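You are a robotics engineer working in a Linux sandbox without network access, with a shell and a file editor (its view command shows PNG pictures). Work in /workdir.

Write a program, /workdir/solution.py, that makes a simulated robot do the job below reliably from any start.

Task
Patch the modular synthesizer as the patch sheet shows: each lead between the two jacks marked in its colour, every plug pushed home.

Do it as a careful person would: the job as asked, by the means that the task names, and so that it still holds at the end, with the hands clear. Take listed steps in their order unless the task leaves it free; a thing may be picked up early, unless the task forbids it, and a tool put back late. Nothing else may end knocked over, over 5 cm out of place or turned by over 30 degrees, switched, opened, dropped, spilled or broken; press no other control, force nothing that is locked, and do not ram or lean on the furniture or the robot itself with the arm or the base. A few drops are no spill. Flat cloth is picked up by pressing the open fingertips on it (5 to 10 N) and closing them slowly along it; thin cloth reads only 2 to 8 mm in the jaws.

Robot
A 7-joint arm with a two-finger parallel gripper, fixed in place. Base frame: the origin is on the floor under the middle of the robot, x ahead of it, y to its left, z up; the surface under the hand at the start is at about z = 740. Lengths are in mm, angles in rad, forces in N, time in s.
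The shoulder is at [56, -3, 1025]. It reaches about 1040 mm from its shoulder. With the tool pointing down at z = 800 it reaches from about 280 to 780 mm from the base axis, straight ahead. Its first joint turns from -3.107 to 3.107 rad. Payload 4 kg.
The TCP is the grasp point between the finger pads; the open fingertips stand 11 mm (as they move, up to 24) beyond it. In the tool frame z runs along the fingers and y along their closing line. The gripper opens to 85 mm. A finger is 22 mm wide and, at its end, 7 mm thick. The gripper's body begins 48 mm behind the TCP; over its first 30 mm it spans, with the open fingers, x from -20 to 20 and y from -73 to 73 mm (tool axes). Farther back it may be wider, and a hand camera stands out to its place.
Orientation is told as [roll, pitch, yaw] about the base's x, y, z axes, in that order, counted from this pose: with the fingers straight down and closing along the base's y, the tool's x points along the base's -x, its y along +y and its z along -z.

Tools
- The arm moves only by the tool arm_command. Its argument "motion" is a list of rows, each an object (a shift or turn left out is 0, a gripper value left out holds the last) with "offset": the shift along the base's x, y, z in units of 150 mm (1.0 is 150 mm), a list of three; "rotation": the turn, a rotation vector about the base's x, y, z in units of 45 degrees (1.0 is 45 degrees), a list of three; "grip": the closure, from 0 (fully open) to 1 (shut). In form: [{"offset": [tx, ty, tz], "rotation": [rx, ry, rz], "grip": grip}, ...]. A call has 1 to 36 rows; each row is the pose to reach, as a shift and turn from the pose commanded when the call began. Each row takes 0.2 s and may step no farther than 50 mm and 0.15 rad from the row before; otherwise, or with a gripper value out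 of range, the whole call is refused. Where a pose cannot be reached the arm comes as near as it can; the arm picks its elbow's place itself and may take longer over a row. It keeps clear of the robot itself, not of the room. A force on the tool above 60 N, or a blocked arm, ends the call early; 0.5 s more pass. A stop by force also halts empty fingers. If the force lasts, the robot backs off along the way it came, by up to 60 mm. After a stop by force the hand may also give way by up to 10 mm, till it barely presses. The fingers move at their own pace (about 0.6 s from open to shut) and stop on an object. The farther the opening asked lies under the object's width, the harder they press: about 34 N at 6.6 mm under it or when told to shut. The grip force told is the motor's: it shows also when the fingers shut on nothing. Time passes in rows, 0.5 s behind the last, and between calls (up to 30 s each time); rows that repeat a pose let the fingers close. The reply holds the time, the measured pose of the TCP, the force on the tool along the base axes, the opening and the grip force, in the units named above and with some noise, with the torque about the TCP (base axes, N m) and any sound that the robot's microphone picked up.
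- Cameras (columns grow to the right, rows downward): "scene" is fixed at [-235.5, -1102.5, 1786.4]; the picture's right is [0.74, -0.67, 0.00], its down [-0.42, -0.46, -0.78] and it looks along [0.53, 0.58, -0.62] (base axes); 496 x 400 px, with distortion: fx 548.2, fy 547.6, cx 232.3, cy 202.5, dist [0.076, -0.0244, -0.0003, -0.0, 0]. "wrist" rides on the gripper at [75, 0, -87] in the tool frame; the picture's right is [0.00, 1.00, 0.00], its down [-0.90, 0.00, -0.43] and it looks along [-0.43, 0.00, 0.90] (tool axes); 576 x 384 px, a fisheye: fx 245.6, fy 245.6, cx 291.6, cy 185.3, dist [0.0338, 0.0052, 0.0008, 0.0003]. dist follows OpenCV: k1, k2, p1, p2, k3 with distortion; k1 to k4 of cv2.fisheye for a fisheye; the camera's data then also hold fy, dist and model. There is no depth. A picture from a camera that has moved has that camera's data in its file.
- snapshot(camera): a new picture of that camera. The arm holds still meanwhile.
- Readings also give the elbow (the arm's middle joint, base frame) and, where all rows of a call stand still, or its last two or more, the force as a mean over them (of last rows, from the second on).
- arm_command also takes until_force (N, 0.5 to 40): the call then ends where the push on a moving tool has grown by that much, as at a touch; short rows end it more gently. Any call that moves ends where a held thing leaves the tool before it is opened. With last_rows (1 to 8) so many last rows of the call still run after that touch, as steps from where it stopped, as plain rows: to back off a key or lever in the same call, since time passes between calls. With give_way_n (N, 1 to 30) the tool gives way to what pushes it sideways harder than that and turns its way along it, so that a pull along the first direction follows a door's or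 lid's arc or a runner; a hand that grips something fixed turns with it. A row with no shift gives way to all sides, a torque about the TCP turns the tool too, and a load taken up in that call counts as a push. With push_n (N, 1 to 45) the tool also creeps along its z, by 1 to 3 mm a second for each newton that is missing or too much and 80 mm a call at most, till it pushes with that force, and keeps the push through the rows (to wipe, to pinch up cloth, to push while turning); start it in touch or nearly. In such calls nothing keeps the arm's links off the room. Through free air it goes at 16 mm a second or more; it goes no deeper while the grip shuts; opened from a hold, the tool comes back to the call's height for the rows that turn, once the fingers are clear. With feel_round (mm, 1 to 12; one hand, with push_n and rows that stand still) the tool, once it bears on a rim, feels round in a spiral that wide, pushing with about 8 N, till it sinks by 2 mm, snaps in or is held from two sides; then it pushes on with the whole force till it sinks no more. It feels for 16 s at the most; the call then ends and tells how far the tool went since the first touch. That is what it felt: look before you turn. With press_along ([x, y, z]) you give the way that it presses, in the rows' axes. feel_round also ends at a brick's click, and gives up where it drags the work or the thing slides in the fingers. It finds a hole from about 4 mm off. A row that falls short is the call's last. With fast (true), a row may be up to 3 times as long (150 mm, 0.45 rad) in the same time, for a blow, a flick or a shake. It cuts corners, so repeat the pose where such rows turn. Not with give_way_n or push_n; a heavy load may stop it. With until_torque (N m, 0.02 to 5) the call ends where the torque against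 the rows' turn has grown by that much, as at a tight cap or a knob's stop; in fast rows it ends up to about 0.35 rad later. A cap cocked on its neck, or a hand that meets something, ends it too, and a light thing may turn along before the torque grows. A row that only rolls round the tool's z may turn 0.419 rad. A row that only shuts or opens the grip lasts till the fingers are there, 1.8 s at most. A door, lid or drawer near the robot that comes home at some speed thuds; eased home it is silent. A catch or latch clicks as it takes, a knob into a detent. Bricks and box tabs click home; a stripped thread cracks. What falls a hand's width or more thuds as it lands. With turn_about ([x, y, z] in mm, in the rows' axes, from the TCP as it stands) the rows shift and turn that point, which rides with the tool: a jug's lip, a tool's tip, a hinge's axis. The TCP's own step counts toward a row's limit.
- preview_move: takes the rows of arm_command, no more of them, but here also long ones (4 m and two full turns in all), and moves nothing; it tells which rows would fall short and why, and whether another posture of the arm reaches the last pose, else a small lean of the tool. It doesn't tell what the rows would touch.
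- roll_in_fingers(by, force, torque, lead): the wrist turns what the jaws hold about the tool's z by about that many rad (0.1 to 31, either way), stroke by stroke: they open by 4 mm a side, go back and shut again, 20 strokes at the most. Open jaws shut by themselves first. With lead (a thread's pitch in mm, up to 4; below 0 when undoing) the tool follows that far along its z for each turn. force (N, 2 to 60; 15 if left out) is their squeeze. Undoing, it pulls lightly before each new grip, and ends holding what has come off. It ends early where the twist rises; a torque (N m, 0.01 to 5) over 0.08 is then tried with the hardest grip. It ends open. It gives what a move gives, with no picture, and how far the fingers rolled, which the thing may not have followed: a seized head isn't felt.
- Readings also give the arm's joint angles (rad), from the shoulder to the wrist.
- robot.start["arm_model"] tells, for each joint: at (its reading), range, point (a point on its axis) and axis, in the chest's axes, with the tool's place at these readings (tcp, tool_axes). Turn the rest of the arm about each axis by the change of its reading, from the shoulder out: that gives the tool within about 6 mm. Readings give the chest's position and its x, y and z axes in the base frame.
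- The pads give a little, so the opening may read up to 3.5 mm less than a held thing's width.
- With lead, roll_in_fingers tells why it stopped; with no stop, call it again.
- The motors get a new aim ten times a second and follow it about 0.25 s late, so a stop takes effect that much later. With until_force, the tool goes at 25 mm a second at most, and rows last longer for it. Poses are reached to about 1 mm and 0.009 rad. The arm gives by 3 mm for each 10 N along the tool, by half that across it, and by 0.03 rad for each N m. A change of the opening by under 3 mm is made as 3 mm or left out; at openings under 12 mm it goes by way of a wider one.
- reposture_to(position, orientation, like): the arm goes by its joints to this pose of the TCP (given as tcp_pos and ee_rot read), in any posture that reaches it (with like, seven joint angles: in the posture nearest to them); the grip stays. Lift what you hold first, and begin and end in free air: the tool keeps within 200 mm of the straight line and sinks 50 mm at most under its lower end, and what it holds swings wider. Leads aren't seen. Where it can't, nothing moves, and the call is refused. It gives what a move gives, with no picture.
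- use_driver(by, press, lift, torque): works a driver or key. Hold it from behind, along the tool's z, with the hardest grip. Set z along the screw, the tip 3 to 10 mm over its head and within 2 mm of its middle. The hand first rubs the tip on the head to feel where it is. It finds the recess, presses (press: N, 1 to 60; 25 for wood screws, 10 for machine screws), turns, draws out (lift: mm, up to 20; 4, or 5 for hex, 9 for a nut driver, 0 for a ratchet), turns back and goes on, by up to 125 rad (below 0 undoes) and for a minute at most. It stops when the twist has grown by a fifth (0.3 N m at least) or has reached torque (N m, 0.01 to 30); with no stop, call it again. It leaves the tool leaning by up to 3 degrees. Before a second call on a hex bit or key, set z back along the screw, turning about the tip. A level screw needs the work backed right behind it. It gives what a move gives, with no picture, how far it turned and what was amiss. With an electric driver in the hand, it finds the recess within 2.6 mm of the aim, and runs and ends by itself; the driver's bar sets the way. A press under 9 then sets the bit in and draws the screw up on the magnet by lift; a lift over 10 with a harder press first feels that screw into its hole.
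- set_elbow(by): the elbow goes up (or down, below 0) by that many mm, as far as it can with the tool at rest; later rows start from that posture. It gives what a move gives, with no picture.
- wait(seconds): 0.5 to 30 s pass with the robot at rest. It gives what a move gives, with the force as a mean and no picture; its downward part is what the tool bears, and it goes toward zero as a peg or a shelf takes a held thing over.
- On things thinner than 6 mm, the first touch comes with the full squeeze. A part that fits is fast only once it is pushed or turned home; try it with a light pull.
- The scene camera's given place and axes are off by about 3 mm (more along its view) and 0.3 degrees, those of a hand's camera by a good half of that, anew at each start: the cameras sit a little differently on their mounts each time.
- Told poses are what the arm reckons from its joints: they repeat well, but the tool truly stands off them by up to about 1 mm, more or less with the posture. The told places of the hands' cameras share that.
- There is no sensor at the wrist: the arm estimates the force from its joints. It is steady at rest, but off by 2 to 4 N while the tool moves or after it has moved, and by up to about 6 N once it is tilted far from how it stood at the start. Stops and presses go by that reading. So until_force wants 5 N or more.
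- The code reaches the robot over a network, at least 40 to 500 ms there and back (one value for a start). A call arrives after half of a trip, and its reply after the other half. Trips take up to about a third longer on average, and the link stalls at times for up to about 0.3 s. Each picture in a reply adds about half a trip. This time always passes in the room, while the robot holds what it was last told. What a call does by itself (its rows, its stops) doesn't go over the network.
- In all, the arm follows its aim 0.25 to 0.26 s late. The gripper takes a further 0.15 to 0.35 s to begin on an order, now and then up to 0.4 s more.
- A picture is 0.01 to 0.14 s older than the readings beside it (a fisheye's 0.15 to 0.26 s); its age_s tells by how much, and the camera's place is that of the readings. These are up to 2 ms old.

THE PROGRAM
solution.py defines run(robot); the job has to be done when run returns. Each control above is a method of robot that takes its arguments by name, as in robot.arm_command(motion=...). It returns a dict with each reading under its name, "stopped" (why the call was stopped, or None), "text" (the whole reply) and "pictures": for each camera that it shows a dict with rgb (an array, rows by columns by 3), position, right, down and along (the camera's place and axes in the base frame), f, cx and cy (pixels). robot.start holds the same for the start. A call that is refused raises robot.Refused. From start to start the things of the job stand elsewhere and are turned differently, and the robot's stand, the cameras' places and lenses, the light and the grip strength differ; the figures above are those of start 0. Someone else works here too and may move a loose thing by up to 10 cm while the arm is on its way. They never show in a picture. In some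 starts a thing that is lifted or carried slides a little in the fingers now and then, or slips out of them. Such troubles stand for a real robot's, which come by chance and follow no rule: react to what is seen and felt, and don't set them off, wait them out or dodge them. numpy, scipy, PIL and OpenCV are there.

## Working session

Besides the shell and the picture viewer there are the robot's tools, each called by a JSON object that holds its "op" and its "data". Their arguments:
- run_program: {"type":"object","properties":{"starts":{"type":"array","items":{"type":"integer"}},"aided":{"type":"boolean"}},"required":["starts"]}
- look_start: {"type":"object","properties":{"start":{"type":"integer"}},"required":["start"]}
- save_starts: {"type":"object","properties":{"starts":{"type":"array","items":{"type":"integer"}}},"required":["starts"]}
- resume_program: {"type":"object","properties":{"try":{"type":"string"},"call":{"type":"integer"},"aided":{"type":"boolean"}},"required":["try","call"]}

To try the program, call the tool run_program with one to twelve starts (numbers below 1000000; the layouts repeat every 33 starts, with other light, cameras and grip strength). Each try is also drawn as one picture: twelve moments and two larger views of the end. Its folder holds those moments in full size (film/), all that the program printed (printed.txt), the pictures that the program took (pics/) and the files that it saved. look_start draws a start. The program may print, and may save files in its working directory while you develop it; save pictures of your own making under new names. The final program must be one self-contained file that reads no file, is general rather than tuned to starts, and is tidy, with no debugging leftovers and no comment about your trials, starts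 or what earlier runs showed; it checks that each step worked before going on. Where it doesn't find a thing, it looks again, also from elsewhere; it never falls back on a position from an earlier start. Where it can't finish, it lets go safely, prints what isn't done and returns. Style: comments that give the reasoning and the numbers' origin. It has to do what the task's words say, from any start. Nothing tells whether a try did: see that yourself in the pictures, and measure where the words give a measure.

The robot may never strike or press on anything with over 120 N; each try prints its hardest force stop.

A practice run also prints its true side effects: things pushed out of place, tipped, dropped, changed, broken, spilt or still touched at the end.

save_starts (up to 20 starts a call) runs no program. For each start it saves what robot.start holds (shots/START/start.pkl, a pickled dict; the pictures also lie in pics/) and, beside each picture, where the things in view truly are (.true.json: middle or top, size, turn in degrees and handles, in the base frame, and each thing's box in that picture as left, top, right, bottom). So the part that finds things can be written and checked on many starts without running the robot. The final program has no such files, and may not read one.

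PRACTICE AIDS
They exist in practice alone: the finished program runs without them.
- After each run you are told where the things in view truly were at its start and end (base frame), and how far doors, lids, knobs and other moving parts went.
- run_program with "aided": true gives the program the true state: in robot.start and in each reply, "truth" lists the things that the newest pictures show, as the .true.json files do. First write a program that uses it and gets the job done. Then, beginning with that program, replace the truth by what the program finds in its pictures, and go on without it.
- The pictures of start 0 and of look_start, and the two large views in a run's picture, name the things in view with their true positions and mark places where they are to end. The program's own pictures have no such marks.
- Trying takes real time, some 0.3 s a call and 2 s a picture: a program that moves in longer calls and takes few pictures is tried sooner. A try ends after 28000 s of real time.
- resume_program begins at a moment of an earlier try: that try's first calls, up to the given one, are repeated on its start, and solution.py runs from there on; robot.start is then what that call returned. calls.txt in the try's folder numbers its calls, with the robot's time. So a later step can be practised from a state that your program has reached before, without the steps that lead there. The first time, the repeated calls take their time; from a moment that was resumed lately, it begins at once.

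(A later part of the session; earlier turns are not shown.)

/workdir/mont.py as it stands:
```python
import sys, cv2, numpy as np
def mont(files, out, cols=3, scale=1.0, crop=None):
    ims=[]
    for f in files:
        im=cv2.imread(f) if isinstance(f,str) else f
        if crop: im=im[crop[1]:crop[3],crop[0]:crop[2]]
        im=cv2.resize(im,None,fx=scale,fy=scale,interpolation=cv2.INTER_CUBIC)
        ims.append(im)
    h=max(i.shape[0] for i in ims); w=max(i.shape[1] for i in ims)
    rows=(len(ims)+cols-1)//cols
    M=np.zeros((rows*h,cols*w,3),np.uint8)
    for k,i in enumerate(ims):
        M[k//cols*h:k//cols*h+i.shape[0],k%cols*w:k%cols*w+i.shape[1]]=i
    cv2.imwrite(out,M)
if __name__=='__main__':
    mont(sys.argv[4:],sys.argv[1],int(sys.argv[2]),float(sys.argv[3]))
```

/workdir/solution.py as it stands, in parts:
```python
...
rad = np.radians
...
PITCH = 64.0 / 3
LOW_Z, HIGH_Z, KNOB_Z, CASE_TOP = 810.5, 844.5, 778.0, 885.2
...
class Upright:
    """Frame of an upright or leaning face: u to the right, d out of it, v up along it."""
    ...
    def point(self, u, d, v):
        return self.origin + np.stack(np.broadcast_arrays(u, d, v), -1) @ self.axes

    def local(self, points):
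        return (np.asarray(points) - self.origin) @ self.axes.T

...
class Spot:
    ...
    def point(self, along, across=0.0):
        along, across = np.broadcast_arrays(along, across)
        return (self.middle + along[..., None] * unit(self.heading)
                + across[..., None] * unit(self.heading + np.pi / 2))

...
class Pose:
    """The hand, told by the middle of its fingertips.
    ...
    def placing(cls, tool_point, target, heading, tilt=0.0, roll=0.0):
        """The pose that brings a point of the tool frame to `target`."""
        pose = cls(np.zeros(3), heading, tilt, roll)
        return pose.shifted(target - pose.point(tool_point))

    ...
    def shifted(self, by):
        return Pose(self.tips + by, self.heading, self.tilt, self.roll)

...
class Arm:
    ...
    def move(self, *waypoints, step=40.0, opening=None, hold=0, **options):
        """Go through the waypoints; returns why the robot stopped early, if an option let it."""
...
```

```bash
cd /workdir; cat src/d1_leads.py; cat lib.py ed.py; ls runs; nproc
```

```text
# ---- Finding plugs and cables -------------------------------------------------
def plug_shape(along, across):
    """Coloured area of a plug, 0 to 1; `along` counts from the barrel's middle to the pin."""
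    def step(inside):
        return 0.5 + 0.5 * np.tanh(inside / 1.4)

    barrel = step(PLUG_R - abs(across)) * step(BARREL / 2 - abs(along))
    tail = step(np.interp(along, [-26, -14], [2, 4]) - abs(across)) * step(-along)
    return np.maximum(barrel, tail)


class Spot:
    """A place and a heading: a barrel's middle and the way of its pin, or a point of a cable."""

    def __init__(self, middle, heading):
        self.middle, self.heading = np.array(middle, float), heading

    def point(self, along, across=0.0):
        along, across = np.broadcast_arrays(along, across)
        return (self.middle + along[..., None] * unit(self.heading)
                + across[..., None] * unit(self.heading + np.pi / 2))

    def area(self, back, front, right, left):
        return self.point(*np.meshgrid(np.arange(back, front + 0.5), np.arange(right, left + 0.5)))

    def distance(self, point):
        return np.linalg.norm((self.middle - point)[:2])


class Ground:
    """A hand-camera picture laid flat at the height of the plugs, a pixel to the millimetre."""

    def __init__(self, view, centre, half, solids=(), level=BOARD_Z):
        self.view, self.corner = view, np.asarray(centre)[:2] - half
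        x, y = np.meshgrid(*2 * [np.arange(2.0 * half)])
        self.points = np.dstack([x + self.corner[0], y + self.corner[1], np.full_like(x, level + PLUG_R)])
        pixels = view.pixel(self.points)
        seen = sample(view.clear, pixels)
        for corners in solids:      # leave out what tall things hide
            sight = corners - view.pos
            scale = (level + PLUG_R - view.pos[2]) / np.minimum(sight[:, 2], -15)
            shadow = self.index(view.pos + sight * scale[:, None])
            cv2.fillConvexPoly(seen, cv2.convexHull(shadow.round().astype(np.int32)), 0)
        self.seen = seen > 0
        self.rgb = sample(blur(view.rgb, 0.7), pixels)
        tints = tint(self.rgb)
        greyish = self.seen & (np.linalg.norm(tints - GREY, axis=2) < 0.14)
        if greyish.sum() > 2000:    # the table gives the white balance
            tints -= np.median(tints[greyish], 0) - GREY

        # Unseen parts continue their surroundings. Leads are thin, so a wide
        # median gives the surface under them.
        weight = self.seen.astype(np.float32)
        around = (blur(tints * weight[..., None], 6) + 1e-4 * GREY) / (blur(weight, 6)[..., None] + 1e-4)
        tints = np.where(self.seen[..., None], tints, around).astype(np.float32)
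        surface = np.dstack([cv2.medianBlur(np.clip(128.5 + 100 * tints[..., i], 0, 255).astype(np.uint8), 31)
                             for i in (0, 1)]).astype(np.float32) / 100 - 1.28

        # Each pixel is that surface blended with one other thing: a lead in its full
        # colour, a lead paled by gloss, or plain table or wood.
        excess = tints - surface

        def misfit(target, most):
            way = np.float32(target) - surface
            share = np.clip((excess * way).sum(2) / ((way * way).sum(2) + 1e-6), 0, most)
            return np.linalg.norm(excess - share[..., None] * way, axis=2)

        misfits = {colour: np.minimum(misfit(full, 1.6), misfit(GREY + 0.72 * (full - GREY), 1.2) + 0.02)
                   for colour, full in TINTS.items()}
        least = np.min([*misfits.values(), misfit(GREY, 1.15), misfit(WOOD, 1.15)], 0)
        strength = weight * np.linalg.norm(excess, axis=2)
        self.share = {colour: np.minimum(strength / (np.linalg.norm(np.float32(full) - surface, axis=2) + 0.01), 1)
                      * np.exp(-((misfits[colour] - least) / 0.05) ** 2) for colour, full in TINTS.items()}

        # Boards are convex, so the hull of their wood also covers leads and glare on them.
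        woody = (blur(tints, 1) - GREY) @ (WOOD - GREY) > 0.35 * np.sum((WOOD - GREY) ** 2)
        leads = np.max(list(self.share.values()), 0) > 0.55
        wood = (woody & self.seen & ~leads).astype(np.uint8)
        for step, size in ((cv2.MORPH_OPEN, 7), (cv2.MORPH_CLOSE, 17)):
            wood = cv2.morphologyEx(wood, step, cv2.getStructuringElement(cv2.MORPH_ELLIPSE, (size, size)))
        self.board = np.zeros_like(weight)
        for outline in cv2.findContours(wood, cv2.RETR_EXTERNAL, cv2.CHAIN_APPROX_SIMPLE)[0]:
            if cv2.contourArea(outline) > 1500:
                cv2.fillConvexPoly(self.board, cv2.convexHull(outline), 1)

    def index(self, points):
        return np.asarray(points)[..., :2] - self.corner

    def at(self, layer, points):
        return sample(layer, self.index(points))

    def plugs(self, colour):
        """The lying plugs of this colour, the best match first."""
        share = self.share[colour]
        blobs = blur(share, 3.5) - blur(share, 9)
        rows, cols = np.nonzero((blobs == cv2.dilate(blobs, np.ones((17, 17)))) & (blobs > 0.06))
        fits = [self._fit(share, self.points[rows[i], cols[i]]) for i in np.argsort(-blobs[rows, cols])[:12]]
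        found = []
        self.notes = []
        for match, plug in sorted(fits, key=lambda fit: -fit[0]):
            # A cable matches nearly as well. Only a barrel fills both flanks all
            # along, and ends where its bare pin begins.
            def mean(*bounds):
                return self.at(share, plug.area(*bounds)).mean()

            core = mean(-11, 11, -3, 3)
            flanks = min(mean(start, start + 7, -4.5, -2.5) + mean(start, start + 7, 2.5, 4.5)
                         for start in (-11, -4, 4)) / 2
            ahead = np.median(self.at(share, plug.area(18, 27, -4, 4)).max(0))
            whole = self.at(np.float32(self.seen), plug.area(-24, 22, -4, 4)).min() > 0.5
            self.notes.append((match, flanks / core, ahead / core, core, whole, plug))
            if (match > 0.75 and whole and core > 0.3 and flanks > 0.4 * core and ahead < 0.6 * core
                    and all(plug.distance(other.middle) > 10 for other in found)
                    and len(self.cable(colour, plug)) > 2):
                found.append(plug)
        return found

    def _fit(self, share, near):
        along, across = np.meshgrid(np.arange(-28.0, 25), np.arange(-10.0, 11))
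        shape = plug_shape(along, across).astype(np.float32)
        best, plug = -2.0, None
        for heading in rad(np.arange(0, 360, 10)):
            patch = self.at(share, Spot(near, heading).area(-40, 36, -13, 13))
            _, score, _, (col, row) = cv2.minMaxLoc(cv2.matchTemplate(patch, shape, cv2.TM_CCOEFF_NORMED))
            if score > best:
                best, plug = score, Spot(Spot(near, heading).point(col - 12.0, row - 3.0), heading)
        seen = self.at(share, plug.point(along, across)).ravel()

        def model(p):
            return p[3] * plug_shape(along - p[0] + p[2] * across, across - p[1] - p[2] * along).ravel() + p[4]

        p = least_squares(lambda p: model(p) - seen, [0, 0, 0, seen.max(), 0], max_nfev=8).x
        match = np.sqrt(max(0.0, 1 - np.var(model(p) - seen) / (np.var(seen) + 1e-9)))
        return match, Spot(plug.point(p[0], p[1]), wrap(plug.heading + p[2]))

    def cable(self, colour, plug):
        """The plug's cable as far as it shows, a spot every 5 mm, each heading toward the plug."""
        ridge = self.share[colour]
        path, faint = [Spot(plug.point(-BARREL / 2 - BOOT), plug.heading)], 0
        turns, reach = np.linspace(-0.6, 0.6, 17), np.arange(2.0, 15)
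        while len(path) < 50 and faint < 4:     # a crossing cable hides up to three spots
            last = path[-1]
            ahead = self.at(ridge, last.point(-np.outer(np.cos(turns), reach), -np.outer(np.sin(turns), reach)))
            best = np.argmax(ahead.mean(1) * (1 - 0.3 * turns ** 2))
            heading = last.heading + turns[best]
            path.append(Spot(last.middle - 5 * unit(heading), heading))
            faint = faint + 1 if ahead[best, 2:5].mean() < 0.3 else 0
        return path[:len(path) - faint]

    def cluttered(self, points, but=None):
        """Whether a lead, other than the colour `but`, covers any real part of these points."""
        return any((self.at(share, points) > 0.6).sum() > 8 for colour, share in self.share.items() if colour != but)


import glob,pickle,json,time,os
exec(''.join(open(f).read() for f in sorted(glob.glob('/workdir/src/*.py'))))
def loadpic(png):
    p=json.load(open(png[:-4]+'.json')); p['rgb']=cv2.imread(png)[...,::-1].copy(); return p
def save(f,im): cv2.imwrite(f,np.ascontiguousarray(np.clip(im,0,255).astype(np.uint8)[...,::-1]) if im.ndim==3 else np.clip(im,0,255).astype(np.uint8))
from mont import mont
np.set_printoptions(suppress=True,precision=2,linewidth=200)
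def sub(path,a,b):
    s=open(path).read(); assert s.count(a)==1,(path,a[:60],s.count(a)); open(path,'w').write(s.replace(a,b))
def between(path,a,b,new):
    s=open(path).read(); i=s.index(a); j=s.index(b,i) if b else len(s); open(path,'w').write(s[:i]+new+s[j:])
003_start0
004_start26
005_start26
006_start26
006_start59
007_start26
008_start0
008_start1
008_start11
008_start14
008_start16
008_start3
008_start5
008_start8
009_start14
010_start33
010_start34
010_start44
010_start47
2
```

```bash
cd /workdir; head -75 runs/010_start33/log.txt | cut -c1-420; sed -n 20,40p runs/010_start33/calls.txt | cut -c1-300
```

```text
   t=0.0 p=[289.4, -240.3, 1135.6] f=[0.0, 0.0, 0.0] w=85.1 j=[-0.8, 0.0, 0.0, 1.5, -0.0, 1.6, -2.3]  
case 0.94 [ 488.1 -109. ] 0.58
   t=14.4 p=[443.4, -510.0, 1080.7] f=[-0.1, -1.3, 2.0] w=85.1 j=[-1.6, 0.7, -0.5, 1.3, -0.6, 1.0, 1.5]  
   t=15.4 p=[443.5, -509.8, 1080.8] f=[-0.1, -1.2, 2.0] w=85.1 j=[-1.6, 0.6, -0.5, 1.3, -0.6, 1.0, 1.5]  mean force: [-0.14, -1.24, 1.93]
sheet 0.53 [260. -90. 740.]
   t=22.6 p=[363.4, -509.8, 1080.6] f=[-1.0, -0.2, 2.0] w=85.1 j=[-1.8, 0.6, -0.6, 1.3, -0.6, 1.1, 1.6]  
   t=23.6 p=[363.5, -510.1, 1080.8] f=[-1.0, -0.5, 2.2] w=85.1 j=[-1.8, 0.6, -0.6, 1.3, -0.6, 1.1, 1.6]  mean force: [-1.0, -0.44, 2.31]
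sheet 0.89 [420. -90. 740.]
   t=33.6 p=[448.1, -109.1, 1064.5] f=[-1.2, -1.1, 0.5] w=85.1 j=[-0.3, 0.2, -0.0, 1.5, 0.0, 1.4, 0.3]  
   t=35.6 p=[357.2, -0.6, 929.4] f=[0.6, -0.1, 1.2] w=85.1 j=[-0.2, 0.0, -0.2, 2.3, 0.0, 0.7, 0.0]  
case 0.92 [ 493.7 -112.8] 0.63
   t=38.0 p=[451.3, 175.8, 936.4] f=[-1.5, -1.2, 1.5] w=85.1 j=[0.3, 0.3, -0.3, 1.9, 0.2, 0.8, -0.6]  
   t=43.9 p=[457.5, -434.0, 935.7] f=[-0.3, -1.5, 1.3] w=85.1 j=[-1.0, 0.7, -0.1, 1.3, -0.1, 1.1, 0.9]  
[6, 4, 2, -2, 5, 0, 3, 1, -7, -4, -6, -3, -5, -1]
==== jack 6 green
   t=47.6 p=[415.6, -369.1, 936.2] f=[-0.8, -0.7, 2.0] w=85.1 j=[-1.0, 0.5, -0.1, 1.6, -0.1, 0.9, 0.9]  
found green [240.  -9.] -1 [269.  -9.] -0
   t=50.2 p=[497.4, -368.9, 928.7] f=[0.0, -0.6, 3.1] w=25.3 j=[-0.9, 0.7, -0.1, 1.3, -0.1, 1.1, 0.8]  
   t=52.3 p=[497.5, -357.9, 815.8] f=[0.2, -0.5, 0.7] w=25.3 j=[-0.8, 0.8, -0.1, 1.5, -0.1, 0.8, 0.8]  
hover moved 1.0
   t=53.5 p=[497.4, -358.3, 800.8] f=[-0.6, 0.4, 1.0] w=25.3 j=[-0.8, 0.8, -0.1, 1.5, -0.1, 0.8, 0.9]  
   t=54.4 p=[497.7, -356.9, 784.2] f=[0.2, -1.0, 1.4] w=25.3 j=[-0.8, 0.8, -0.1, 1.5, -0.1, 0.8, 0.9]  
   t=56.3 p=[497.6, -355.9, 775.7] f=[-1.1, -0.7, 2.2] w=25.3 j=[-0.8, 0.9, -0.1, 1.5, -0.1, 0.7, 0.9] stopped in row 6: the force on the tool changed by as much as was asked; the commanded pose now lies on the row's line, as far along as the tool got stopped in row 6: the force on the tool changed by as much as was asked; the commanded pose now lies on the row's line, as far along as the tool got
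touch 0.0 level 748.0
   t=57.1 p=[496.5, -355.9, 776.7] f=[-0.2, -0.2, 1.4] w=25.3 j=[-0.9, 0.9, -0.1, 1.5, -0.1, 0.7, 0.9]  
   t=58.5 p=[496.8, -355.8, 776.2] f=[-0.1, 0.0, 1.1] w=10.8 j=[-0.9, 0.9, -0.1, 1.5, -0.1, 0.7, 0.9]  mean force: [-0.03, 0.09, 1.14]
picked w=10.8 rise 0.0 level 748.0 middle [ 3.9 -0.4 23.8] tilt 10 roll 5
   t=60.7 p=[441.6, -368.7, 928.9] f=[0.0, -0.3, 2.1] w=10.8 j=[-1.0, 0.6, -0.1, 1.4, -0.1, 1.1, 0.9]  
   t=62.9 p=[365.0, -224.6, 928.7] f=[-0.2, 0.4, 1.2] w=10.8 j=[-0.9, 0.2, -0.2, 2.0, -0.1, 0.8, 0.8]  
case 0.90 [ 493.6 -113.6] 0.69
slip -2.0 w=10.8
room 4.0 roll 0
   t=64.8 p=[448.2, -242.5, 913.3] f=[-1.7, -0.7, 1.5] w=10.8 j=[-0.7, 0.4, -0.1, 1.8, -0.1, 0.8, 0.7]  
   t=67.2 p=[454.1, -242.9, 833.4] f=[-1.4, -0.4, 1.1] w=10.8 j=[-0.7, 0.6, -0.1, 1.9, -0.1, 0.5, 0.7]  
   t=71.0 p=[470.6, -241.8, 833.8] f=[-4.6, -0.6, 0.7] w=10.8 j=[-0.6, 0.6, -0.1, 1.8, -0.0, 0.7, 0.6] stopped in row 1: it sank and bears again, or is held from two sides; the commanded pose is now the measured one mean force: [-8.95, 0.33, 2.19] the tool went since the first touch: [6.8, 0.3, 1.6] stopped in row 1: it sank and bears again, or is held from two sides; the commanded pose is now the measured one
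pushed 6 16 snap=False off=[ 0.1  6.1 -1.7]
   t=85.6 p=[472.4, -241.1, 834.0] f=[-2.5, -0.6, -0.3] w=10.3 j=[-0.5, 0.6, -0.0, 1.7, 0.0, 0.8, 0.5] stopped in row 1: it sank and bears again, or is held from two sides; the commanded pose is now the measured one mean force: [-11.03, -0.71, 0.69] the tool went since the first touch: [2.0, 0.8, -0.1] stopped in row 1: it sank and bears again, or is held from two sides; the commanded pose is now the measured one
pushed 6 19 snap=False off=[ 0.6  6.6 -4.2]
   t=99.2 p=[546.1, -260.8, 832.2] f=[-13.8, -0.1, 3.8] w=10.8 j=[-0.5, 0.8, -0.0, 1.5, 0.0, 0.9, 0.6]  mean force: [-12.18, -1.71, 1.54] the tool went since the first touch: [73.4, -19.5, -1.8]
pushed 6 22 snap=False off=[ 16.6 -67.1  -5.5]
   t=103.4 p=[455.9, -239.8, 835.6] f=[-1.4, -0.5, -0.2] w=10.3 j=[-0.7, 0.6, -0.1, 1.9, -0.1, 0.5, 0.7]  
TROUBLE the green plug did not snap into its jack
   t=107.6 p=[504.5, -354.5, 802.8] f=[-1.0, -0.4, 2.6] w=10.3 j=[-0.8, 0.8, -0.1, 1.5, -0.1, 0.8, 0.8]  
   t=109.6 p=[504.3, -353.2, 779.3] f=[-0.7, -0.2, 2.7] w=10.3 j=[-0.8, 0.9, -0.1, 1.5, -0.1, 0.7, 0.8]  
   t=110.7 p=[504.3, -353.3, 779.1] f=[-0.8, -0.1, 2.9] w=18.5 j=[-0.8, 0.9, -0.1, 1.5, -0.1, 0.7, 0.8]  mean force: [-0.83, -0.09, 2.82]
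   t=112.7 p=[504.0, -366.2, 931.7] f=[-0.4, -0.6, 2.3] w=18.5 j=[-0.8, 0.7, -0.1, 1.3, -0.1, 1.1, 0.8]  
   t=115.1 p=[422.7, -366.1, 938.9] f=[0.8, 0.2, 2.1] w=85.1 j=[-0.9, 0.5, -0.1, 1.6, -0.1, 1.0, 0.9]  
found green [237. -15.] -6 [264.  -8.] -4
   t=118.4 p=[500.3, -375.3, 928.6] f=[-2.3, -0.8, 1.7] w=25.3 j=[-0.9, 0.7, -0.1, 1.3, -0.2, 1.0, 0.8]  
   t=120.4 p=[501.6, -359.4, 816.4] f=[-0.5, -1.8, 2.5] w=25.3 j=[-0.9, 0.8, -0.1, 1.5, -0.2, 0.8, 0.9]  
hover moved 1.5
   t=121.5 p=[500.7, -358.5, 802.8] f=[0.0, -1.1, 1.1] w=25.3 j=[-0.9, 0.8, -0.2, 1.5, -0.3, 0.7, 0.9]  
   t=122.6 p=[500.6, -355.8, 786.1] f=[0.3, -0.2, 1.7] w=25.3 j=[-0.9, 0.8, -0.2, 1.5, -0.3, 0.7, 0.9]  
   t=124.2 p=[500.5, -355.8, 780.7] f=[-1.0, 0.9, 2.3] w=25.3 j=[-0.9, 0.8, -0.2, 1.6, -0.3, 0.7, 0.9] stopped in row 5: the force on the tool changed by as much as was asked; the commanded pose now lies on the row's line, as far along as the tool got stopped in row 5: the force on the tool changed by as much as was asked; the commanded pose now lies on the row's line, as far along as the tool got
touch 3.7 level 748.0
TROUBLE a finger came down on something
   t=125.0 p=[500.6, -355.9, 780.6] f=[-0.9, 1.0, 2.3] w=25.3 j=[-0.9, 0.8, -0.2, 1.6, -0.3, 0.7, 0.9]  mean force: [-1.02, 0.89, 2.41]
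   t=126.9 p=[498.3, -375.1, 928.5] f=[-0.8, -2.2, 2.1] w=25.3 j=[-0.9, 0.7, -0.1, 1.4, -0.2, 1.0, 0.8]  
   t=129.3 p=[419.4, -365.1, 936.2] f=[-0.3, -1.7, 3.0] w=85.1 j=[-0.9, 0.5, -0.1, 1.6, -0.1, 1.0, 0.9]  
found green [237. -16.] -7 [264.  -9.] -6
drag [232.  31. 754.] to [228.  60. 754.]
   t=132.2 p=[463.4, -346.3, 929.8] f=[-2.1, -0.6, 1.3] w=17.6 j=[-0.8, 0.6, -0.0, 1.5, -0.0, 1.0, 0.6]  
   t=134.2 p=[463.0, -346.8, 813.6] f=[-1.6, 0.2, 0.8] w=17.6 j=[-0.8, 0.7, -0.0, 1.6, -0.0, 0.8, 0.7]  
   t=135.2 p=[463.2, -346.7, 782.2] f=[-1.0, 0.8, 1.7] w=17.6 j=[-0.8, 0.8, -0.0, 1.6, -0.0, 0.7, 0.7]  
   t=137.0 p=[463.4, -346.1, 773.5] f=[-0.4, 0.3, 2.3] w=17.6 j=[-0.8, 0.8, -0.0, 1.6, -0.0, 0.7, 0.7] stopped in row 6: the force on the tool changed by as much as was asked; the commanded pose now lies on the row's line, as far along as the tool got stopped in row 6: the force on the tool changed by as much as was asked; the commanded pose now lies on the row's line, as far along as the tool got
touch 0.1 level 748.0
   t=137.9 p=[463.6, -345.8, 774.3] f=[-1.3, -0.3, 1.0] w=17.6 j=[-0.8, 0.8, -0.0, 1.6, -0.0, 0.6, 0.7]  
   t=139.7 p=[463.7, -345.8, 774.6] f=[-1.4, -0.6, 1.7] w=3.3 j=[-0.8, 0.8, -0.0, 1.6, -0.0, 0.6, 0.7]  mean force: [-1.34, -0.44, 1.3]
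pinched 3.3
   t=141.3 p=[433.6, -342.2, 779.2] f=[0.0, 0.5, 2.1] w=3.3 j=[-0.8, 0.8, -0.0, 1.7, -0.0, 0.6, 0.7]  
   t=142.3 p=[433.6, -342.3, 779.1] f=[0.0, 0.7, 2.2] w=18.0 j=[-0.8, 0.8, -0.0, 1.7, -0.0, 0.6, 0.7]  mean force: [0.05, 0.7, 2.15]
   t=144.1 p=[433.6, -342.1, 929.8] f=[-0.3, 0.1, 1.4] w=18.0 j=[-0.8, 0.5, -0.0, 1.6, -0.0, 1.0, 0.7]  
   t=146.5 p=[393.7, -348.4, 935.6] f=[-1.2, 0.4, -0.2] w=85.1 j=[-1.0, 0.4, -0.1, 1.7, -0.1, 0.9, 1.0]  
found green [232.  13.] -14 [261.   6.] -10
   t=149.8 p=[473.7, -344.0, 928.8] f=[-0.2, -0.2, 1.4] w=25.5 j=[-0.8, 0.5, -0.1, 1.6, -0.2, 0.8, 0.6]  
20 54.4 s arm_command
21 56.3 s arm_command
22 57.1 s arm_command
23 58.5 s arm_command
24 60.7 s arm_command
25 62.9 s arm_command
26 63.1 s snapshot
27 64.8 s arm_command
28 67.2 s arm_command
29 71.0 s arm_command
30 85.6 s arm_command
31 99.2 s arm_command
32 103.4 s arm_command
33 107.6 s arm_command
34 109.6 s arm_command
35 110.7 s arm_command
36 112.7 s arm_command
37 115.1 s arm_command
38 115.2 s snapshot
39 118.4 s arm_command
40 120.4 s arm_command
```

```bash
cd /workdir; mkdir -p exp; cat > exp/e1.py <<'EOF'


def run(robot):
    arm = Arm(robot); arm.opening = 0
    case = Upright(493.6, -113.6, rad(0.69))
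    tip = np.array([3.9, 0, 23.8]) + 26 * np.array([np.cos(rad(10)), 0, np.sin(rad(10))])
    def show(tag, pic=False):
        p = arm.pose
        print(tag, "tip", (case.local(p.point(tip)) - [6 * PITCH, 0, LOW_Z]).round(1), "h/t/r", np.degrees([p.heading, p.tilt, p.roll]).round(1),
              "F", (arm.force @ case.axes.T).round(1), "T", arm.reply["wrist_torque"], "w", arm.width, arm.heard, (arm.reply["stopped"] or "")[:50])
        if pic:
            r = robot.snapshot(camera="wrist")
            for t in r.get("truth", []):
                if "green" in str(t.get("name")) or "synth" in str(t.get("name")):
                    print("   ", {k: v for k, v in t.items() if k != "box"})
    show("start", True)
    arm.move(push_n=9, feel_round=5, press_along=case.inward.tolist())
    print(arm.reply["text"])
    show("felt", True)
    arm.move(hold=2)
    show("rest")
    t0 = arm.pose.point(tip)
    arm.move(Pose.placing(tip, t0, case.heading, rad(10)), hold=2)
    show("straight", True)
    for i in range(9):
        arm.move(arm.aim.shifted(case.inward), hold=1)
        show(f"step {i}")
        if "snap" in arm.heard or -arm.force @ case.inward > 15:
            break
    show("end", True)
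EOF
cat > mk.sh <<'EOF'
#!/bin/bash
cd /workdir; cat src/*.py $1 > solution.py
EOF
chmod +x mk.sh; ./mk.sh exp/e1.py
```

```text
(no output)
```

{"op": "resume_program", "data": {"try": "010_start33", "call": 28, "aided": true}}

```text
start 33: the program ran to its end; ended at 83 s after 16 calls; force stops 0; side effects: modular green a is still touched; picture: runs/011_start33/film.png
truly, at the start (base frame, mm): red synthesizer lead middle [381.0, 107.0, 750.0]; red mini jack plug middle [504.0, 122.0, 753.0], turned -90.0 degrees; red mini jack plug middle [504.0, 92.0, 753.0], turned -90.0 degrees; orange synthesizer lead middle [381.0, -542.0, 750.0]; orange mini jack plug middle [504.0, -527.0, 753.0], turned -90.0 degrees; orange mini jack plug middle [504.0, -557.0, 753.0], turned -90.0 degrees; blue synthesizer lead middle [381.0, -426.0, 750.0]; blue mini jack plug middle [504.0, -411.0, 753.0], turned -90.0 degrees; blue mini jack plug middle [504.0, -441.0, 753.0], turned -90.0 degrees; purple synthesizer lead middle [381.0, -484.0, 750.0]; purple mini jack plug middle [504.0, -469.0, 753.0], turned -90.0 degrees; purple mini jack plug middle [504.0, -499.0, 753.0], turned -90.0 degrees; yellow synthesizer lead middle [381.0, 165.0, 750.0]; yellow mini jack plug middle [504.0, 180.0, 753.0], turned -90.0 degrees; yellow mini jack plug middle [504.0, 150.0, 753.0], turned -90.0 degrees; green synthesizer lead middle [381.0, -368.0, 750.0]
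truly, at the end (base frame, mm): red synthesizer lead middle [381.0, 107.0, 750.0]; red mini jack plug middle [504.0, 122.0, 753.0], turned -90.0 degrees; red mini jack plug middle [504.0, 92.0, 753.0], turned -90.0 degrees; orange synthesizer lead middle [381.0, -542.0, 750.0]; orange mini jack plug middle [504.0, -527.0, 753.0], turned -90.0 degrees; orange mini jack plug middle [504.0, -557.0, 753.0], turned -90.0 degrees; blue synthesizer lead middle [381.0, -426.0, 750.0]; blue mini jack plug middle [504.0, -411.0, 753.0], turned -90.0 degrees; blue mini jack plug middle [504.0, -441.0, 753.0], turned -90.0 degrees; purple synthesizer lead middle [381.0, -484.0, 750.0]; purple mini jack plug middle [504.0, -469.0, 753.0], turned -90.0 degrees; purple mini jack plug middle [504.0, -499.0, 753.0], turned -90.0 degrees; yellow synthesizer lead middle [381.0, 165.0, 750.0]; yellow mini jack plug middle [504.0, 180.0, 753.0], turned -90.0 degrees; yellow mini jack plug middle [504.0, 150.0, 753.0], turned -90.0 degrees; green synthesizer lead middle [362.0, -287.0, 762.0]
thesizer lead', 'centre': [381.0, 165.0, 750.0], 'corners': [[479.0, 150.0, 753.0], [479.0, 180.0, 753.0], [298.0, 179.0, 750.0], [299.0, 153.0, 750.0]], 'top_z': 753.0}
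    {'name': 'green synthesizer lead', 'centre': [361.0, -287.0, 761.0], 'corners': [[454.0, -355.0, 753.0], [450.0, -242.0, 810.0], [281.0, -270.0, 743.0], [281.0, -297.0, 743.0]], 'top_z': 810.0}
step 0 tip [ 0.1 -6.8 -1.2] h/t/r [0.7 9.8 0. ] F [0.3 3.9 2.8] T [0.1, 0.01, 0.17] w 10.8  
step 1 tip [ 0.1 -6.9 -1.2] h/t/r [0.7 9.6 0. ] F [0.  6.4 3.5] T [0.11, 0.01, 0.19] w 10.8  
step 2 tip [ 0.1 -6.9 -1.2] h/t/r [0.7 9.6 0. ] F [0.  6.5 3.6] T [0.1, 0.01, 0.18] w 10.8  
step 3 tip [ 0.1 -6.8 -1.2] h/t/r [0.7 9.5 0.1] F [-0.1  8.8  4.4] T [0.12, 0.02, 0.19] w 10.8  
step 4 tip [ 0.2 -7.  -1.3] h/t/r [0.6 9.3 0.1] F [-0.3 10.4  5.3] T [0.14, 0.06, 0.16] w 10.8  
step 5 tip [ 0.2 -7.  -1.3] h/t/r [0.6 9.3 0.1] F [-0.4 10.4  5.2] T [0.12, 0.05, 0.16] w 10.8  
step 6 tip [ 0.3 -7.2 -1. ] h/t/r [0.6 9.2 0.2] F [-0.4 12.2  5.9] T [0.13, 0.03, 0.15] w 10.8  
step 7 tip [ 0.3 -7.3 -1. ] h/t/r [0.6 9.2 0.2] F [-0.5 12.7  6. ] T [0.12, 0.06, 0.17] w 10.8  
step 8 tip [ 0.3 -7.8 -1.2] h/t/r [0.6 9.2 0.2] F [-0.7 14.6  8.1] T [0.16, 0.09, 0.23] w 10.8  
end tip [ 0.3 -7.8 -1.2] h/t/r [0.6 9.2 0.2] F [-0.7 14.6  8.1] T [0.16, 0.09, 0.23] w 10.8  
    {'name': 'red synthesizer lead', 'centre': [381.0, 107.0, 750.0], 'corners': [[479.0, 92.0, 753.0], [479.0, 122.0, 753.0], [293.0, 119.0, 750.0], [292.0, 95.0, 750.0]], 'top_z': 753.0}
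    {'name': 'orange synthesizer lead', 'centre': [381.0, -542.0, 750.0], 'corners': [[479.0, -557.0, 753.0], [479.0, -527.0, 753.0], [298.0, -528.0, 750.0], [299.0, -554.0, 750.0]], 'top_z': 753.0}
    {'name': 'blue synthesizer lead', 'centre': [381.0, -426.0, 750.0], 'corners': [[479.0, -441.0, 753.0], [479.0, -411.0, 753.0], [292.0, -413.0, 750.0], [290.0, -434.0, 750.0]], 'top_z': 753.0}
    {'name': 'purple synthesizer lead', 'centre': [381.0, -484.0, 750.0], 'corners': [[479.0, -499.0, 753.0], [479.0, -469.0, 753.0], [298.0, -470.0, 750.0], [299.0, -496.0, 750.0]], 'top_z': 753.0}
    {'name': 'yellow synthesizer lead', 'centre': [381.0, 165.0, 750.0], 'corners': [[479.0, 150.0, 753.0], [479.0, 180.0, 753.0], [298.0, 179.0, 750.0], [299.0, 153.0, 750.0]], 'top_z': 753.0}
    {'name': 'green synthesizer lead', 'centre': [362.0, -287.0, 762.0], 'corners': [[454.0, -355.0, 753.0], [451.0, -242.0, 810.0], [282.0, -270.0, 744.0], [281.0, -296.0, 742.0]], 'top_z': 810.0}
```

```bash
cd /workdir; grep -v "{'name" runs/011_start33/printed.txt | cut -c1-250; grep "green" runs/011_start33/printed.txt | cut -c1-300; ls runs/011_start33/pics
```

```text
start tip [0.7 7.  0.5] h/t/r [ 0.7 10.3 -0. ] F [0.4 1.4 1.1] T [0.2, -0.29, 0.0] w 10.8  
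t: 70.6
tcp_pos: [468.5, -241.9, 833.0]
ee_rot: [0.001, 0.148, -3.137]
force: [-2.4, -1.3, 0.6]
mean force: [-5.21, -0.29, 1.31]
wrist_torque: [0.17, -0.18, 0.06]
grip_width: 10.8
gripper_force: 43.6
joint angles: [-0.656, 0.583, -0.094, 1.848, -0.054, 0.588, 0.628]
elbow: [240.0, -145.0, 1376.1]
joints allow a turn about the tool's z of: [4.538, -3.491]
the tool went since the first touch: [5.1, 0.3, 0.7]
chest position: [0.1, -0.0, 1024.9]
chest axes: [[1.0, 0.0, 0.0], [0.0, 1.0, 0.0], [0.0, 0.0, 1.0]]
stopped in row 1: it sank and bears again, or is held from two sides; the commanded pose is now the measured one
felt tip [ 0.3 -6.7 -1.2] h/t/r [ 0.3  8.5 -0.1] F [1.3 2.4 0.6] T [0.17, -0.18, 0.06] w 10.8  stopped in row 1: it sank and bears again, or is h
rest tip [ 0.3 -6.7 -1.2] h/t/r [ 0.3  8.5 -0.1] F [1.1 2.3 0.8] T [0.15, -0.22, 0.04] w 10.8  
straight tip [ 0.1 -6.8 -1.1] h/t/r [ 0.8  9.9 -0.1] F [1.  1.7 1.8] T [0.1, -0.04, 0.17] w 10.8  
step 0 tip [ 0.1 -6.8 -1.2] h/t/r [0.7 9.8 0. ] F [0.3 3.9 2.8] T [0.1, 0.01, 0.17] w 10.8  
step 1 tip [ 0.1 -6.9 -1.2] h/t/r [0.7 9.6 0. ] F [0.  6.4 3.5] T [0.11, 0.01, 0.19] w 10.8  
step 2 tip [ 0.1 -6.9 -1.2] h/t/r [0.7 9.6 0. ] F [0.  6.5 3.6] T [0.1, 0.01, 0.18] w 10.8  
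step 3 tip [ 0.1 -6.8 -1.2] h/t/r [0.7 9.5 0.1] F [-0.1  8.8  4.4] T [0.12, 0.02, 0.19] w 10.8  
step 4 tip [ 0.2 -7.  -1.3] h/t/r [0.6 9.3 0.1] F [-0.3 10.4  5.3] T [0.14, 0.06, 0.16] w 10.8  
step 5 tip [ 0.2 -7.  -1.3] h/t/r [0.6 9.3 0.1] F [-0.4 10.4  5.2] T [0.12, 0.05, 0.16] w 10.8  
step 6 tip [ 0.3 -7.2 -1. ] h/t/r [0.6 9.2 0.2] F [-0.4 12.2  5.9] T [0.13, 0.03, 0.15] w 10.8  
step 7 tip [ 0.3 -7.3 -1. ] h/t/r [0.6 9.2 0.2] F [-0.5 12.7  6. ] T [0.12, 0.06, 0.17] w 10.8  
step 8 tip [ 0.3 -7.8 -1.2] h/t/r [0.6 9.2 0.2] F [-0.7 14.6  8.1] T [0.16, 0.09, 0.23] w 10.8  
end tip [ 0.3 -7.8 -1.2] h/t/r [0.6 9.2 0.2] F [-0.7 14.6  8.1] T [0.16, 0.09, 0.23] w 10.8  
    {'name': 'green synthesizer lead', 'centre': [354.0, -294.0, 762.0], 'corners': [[454.0, -355.0, 753.0], [436.0, -243.0, 811.0], [273.0, -288.0, 743.0], [277.0, -314.0, 743.0]], 'top_z': 811.0}
    {'name': 'green synthesizer lead', 'centre': [361.0, -287.0, 762.0], 'corners': [[454.0, -355.0, 753.0], [450.0, -242.0, 811.0], [282.0, -270.0, 744.0], [281.0, -297.0, 743.0]], 'top_z': 811.0}
    {'name': 'green synthesizer lead', 'centre': [361.0, -287.0, 761.0], 'corners': [[454.0, -355.0, 753.0], [450.0, -242.0, 810.0], [281.0, -270.0, 743.0], [281.0, -297.0, 743.0]], 'top_z': 810.0}
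    {'name': 'green synthesizer lead', 'centre': [362.0, -287.0, 762.0], 'corners': [[454.0, -355.0, 753.0], [451.0, -242.0, 810.0], [282.0, -270.0, 744.0], [281.0, -296.0, 742.0]], 'top_z': 810.0}
037_wrist.json
037_wrist.png
040_wrist.json
040_wrist.png
043_wrist.json
043_wrist.png
055_wrist.json
055_wrist.png
```

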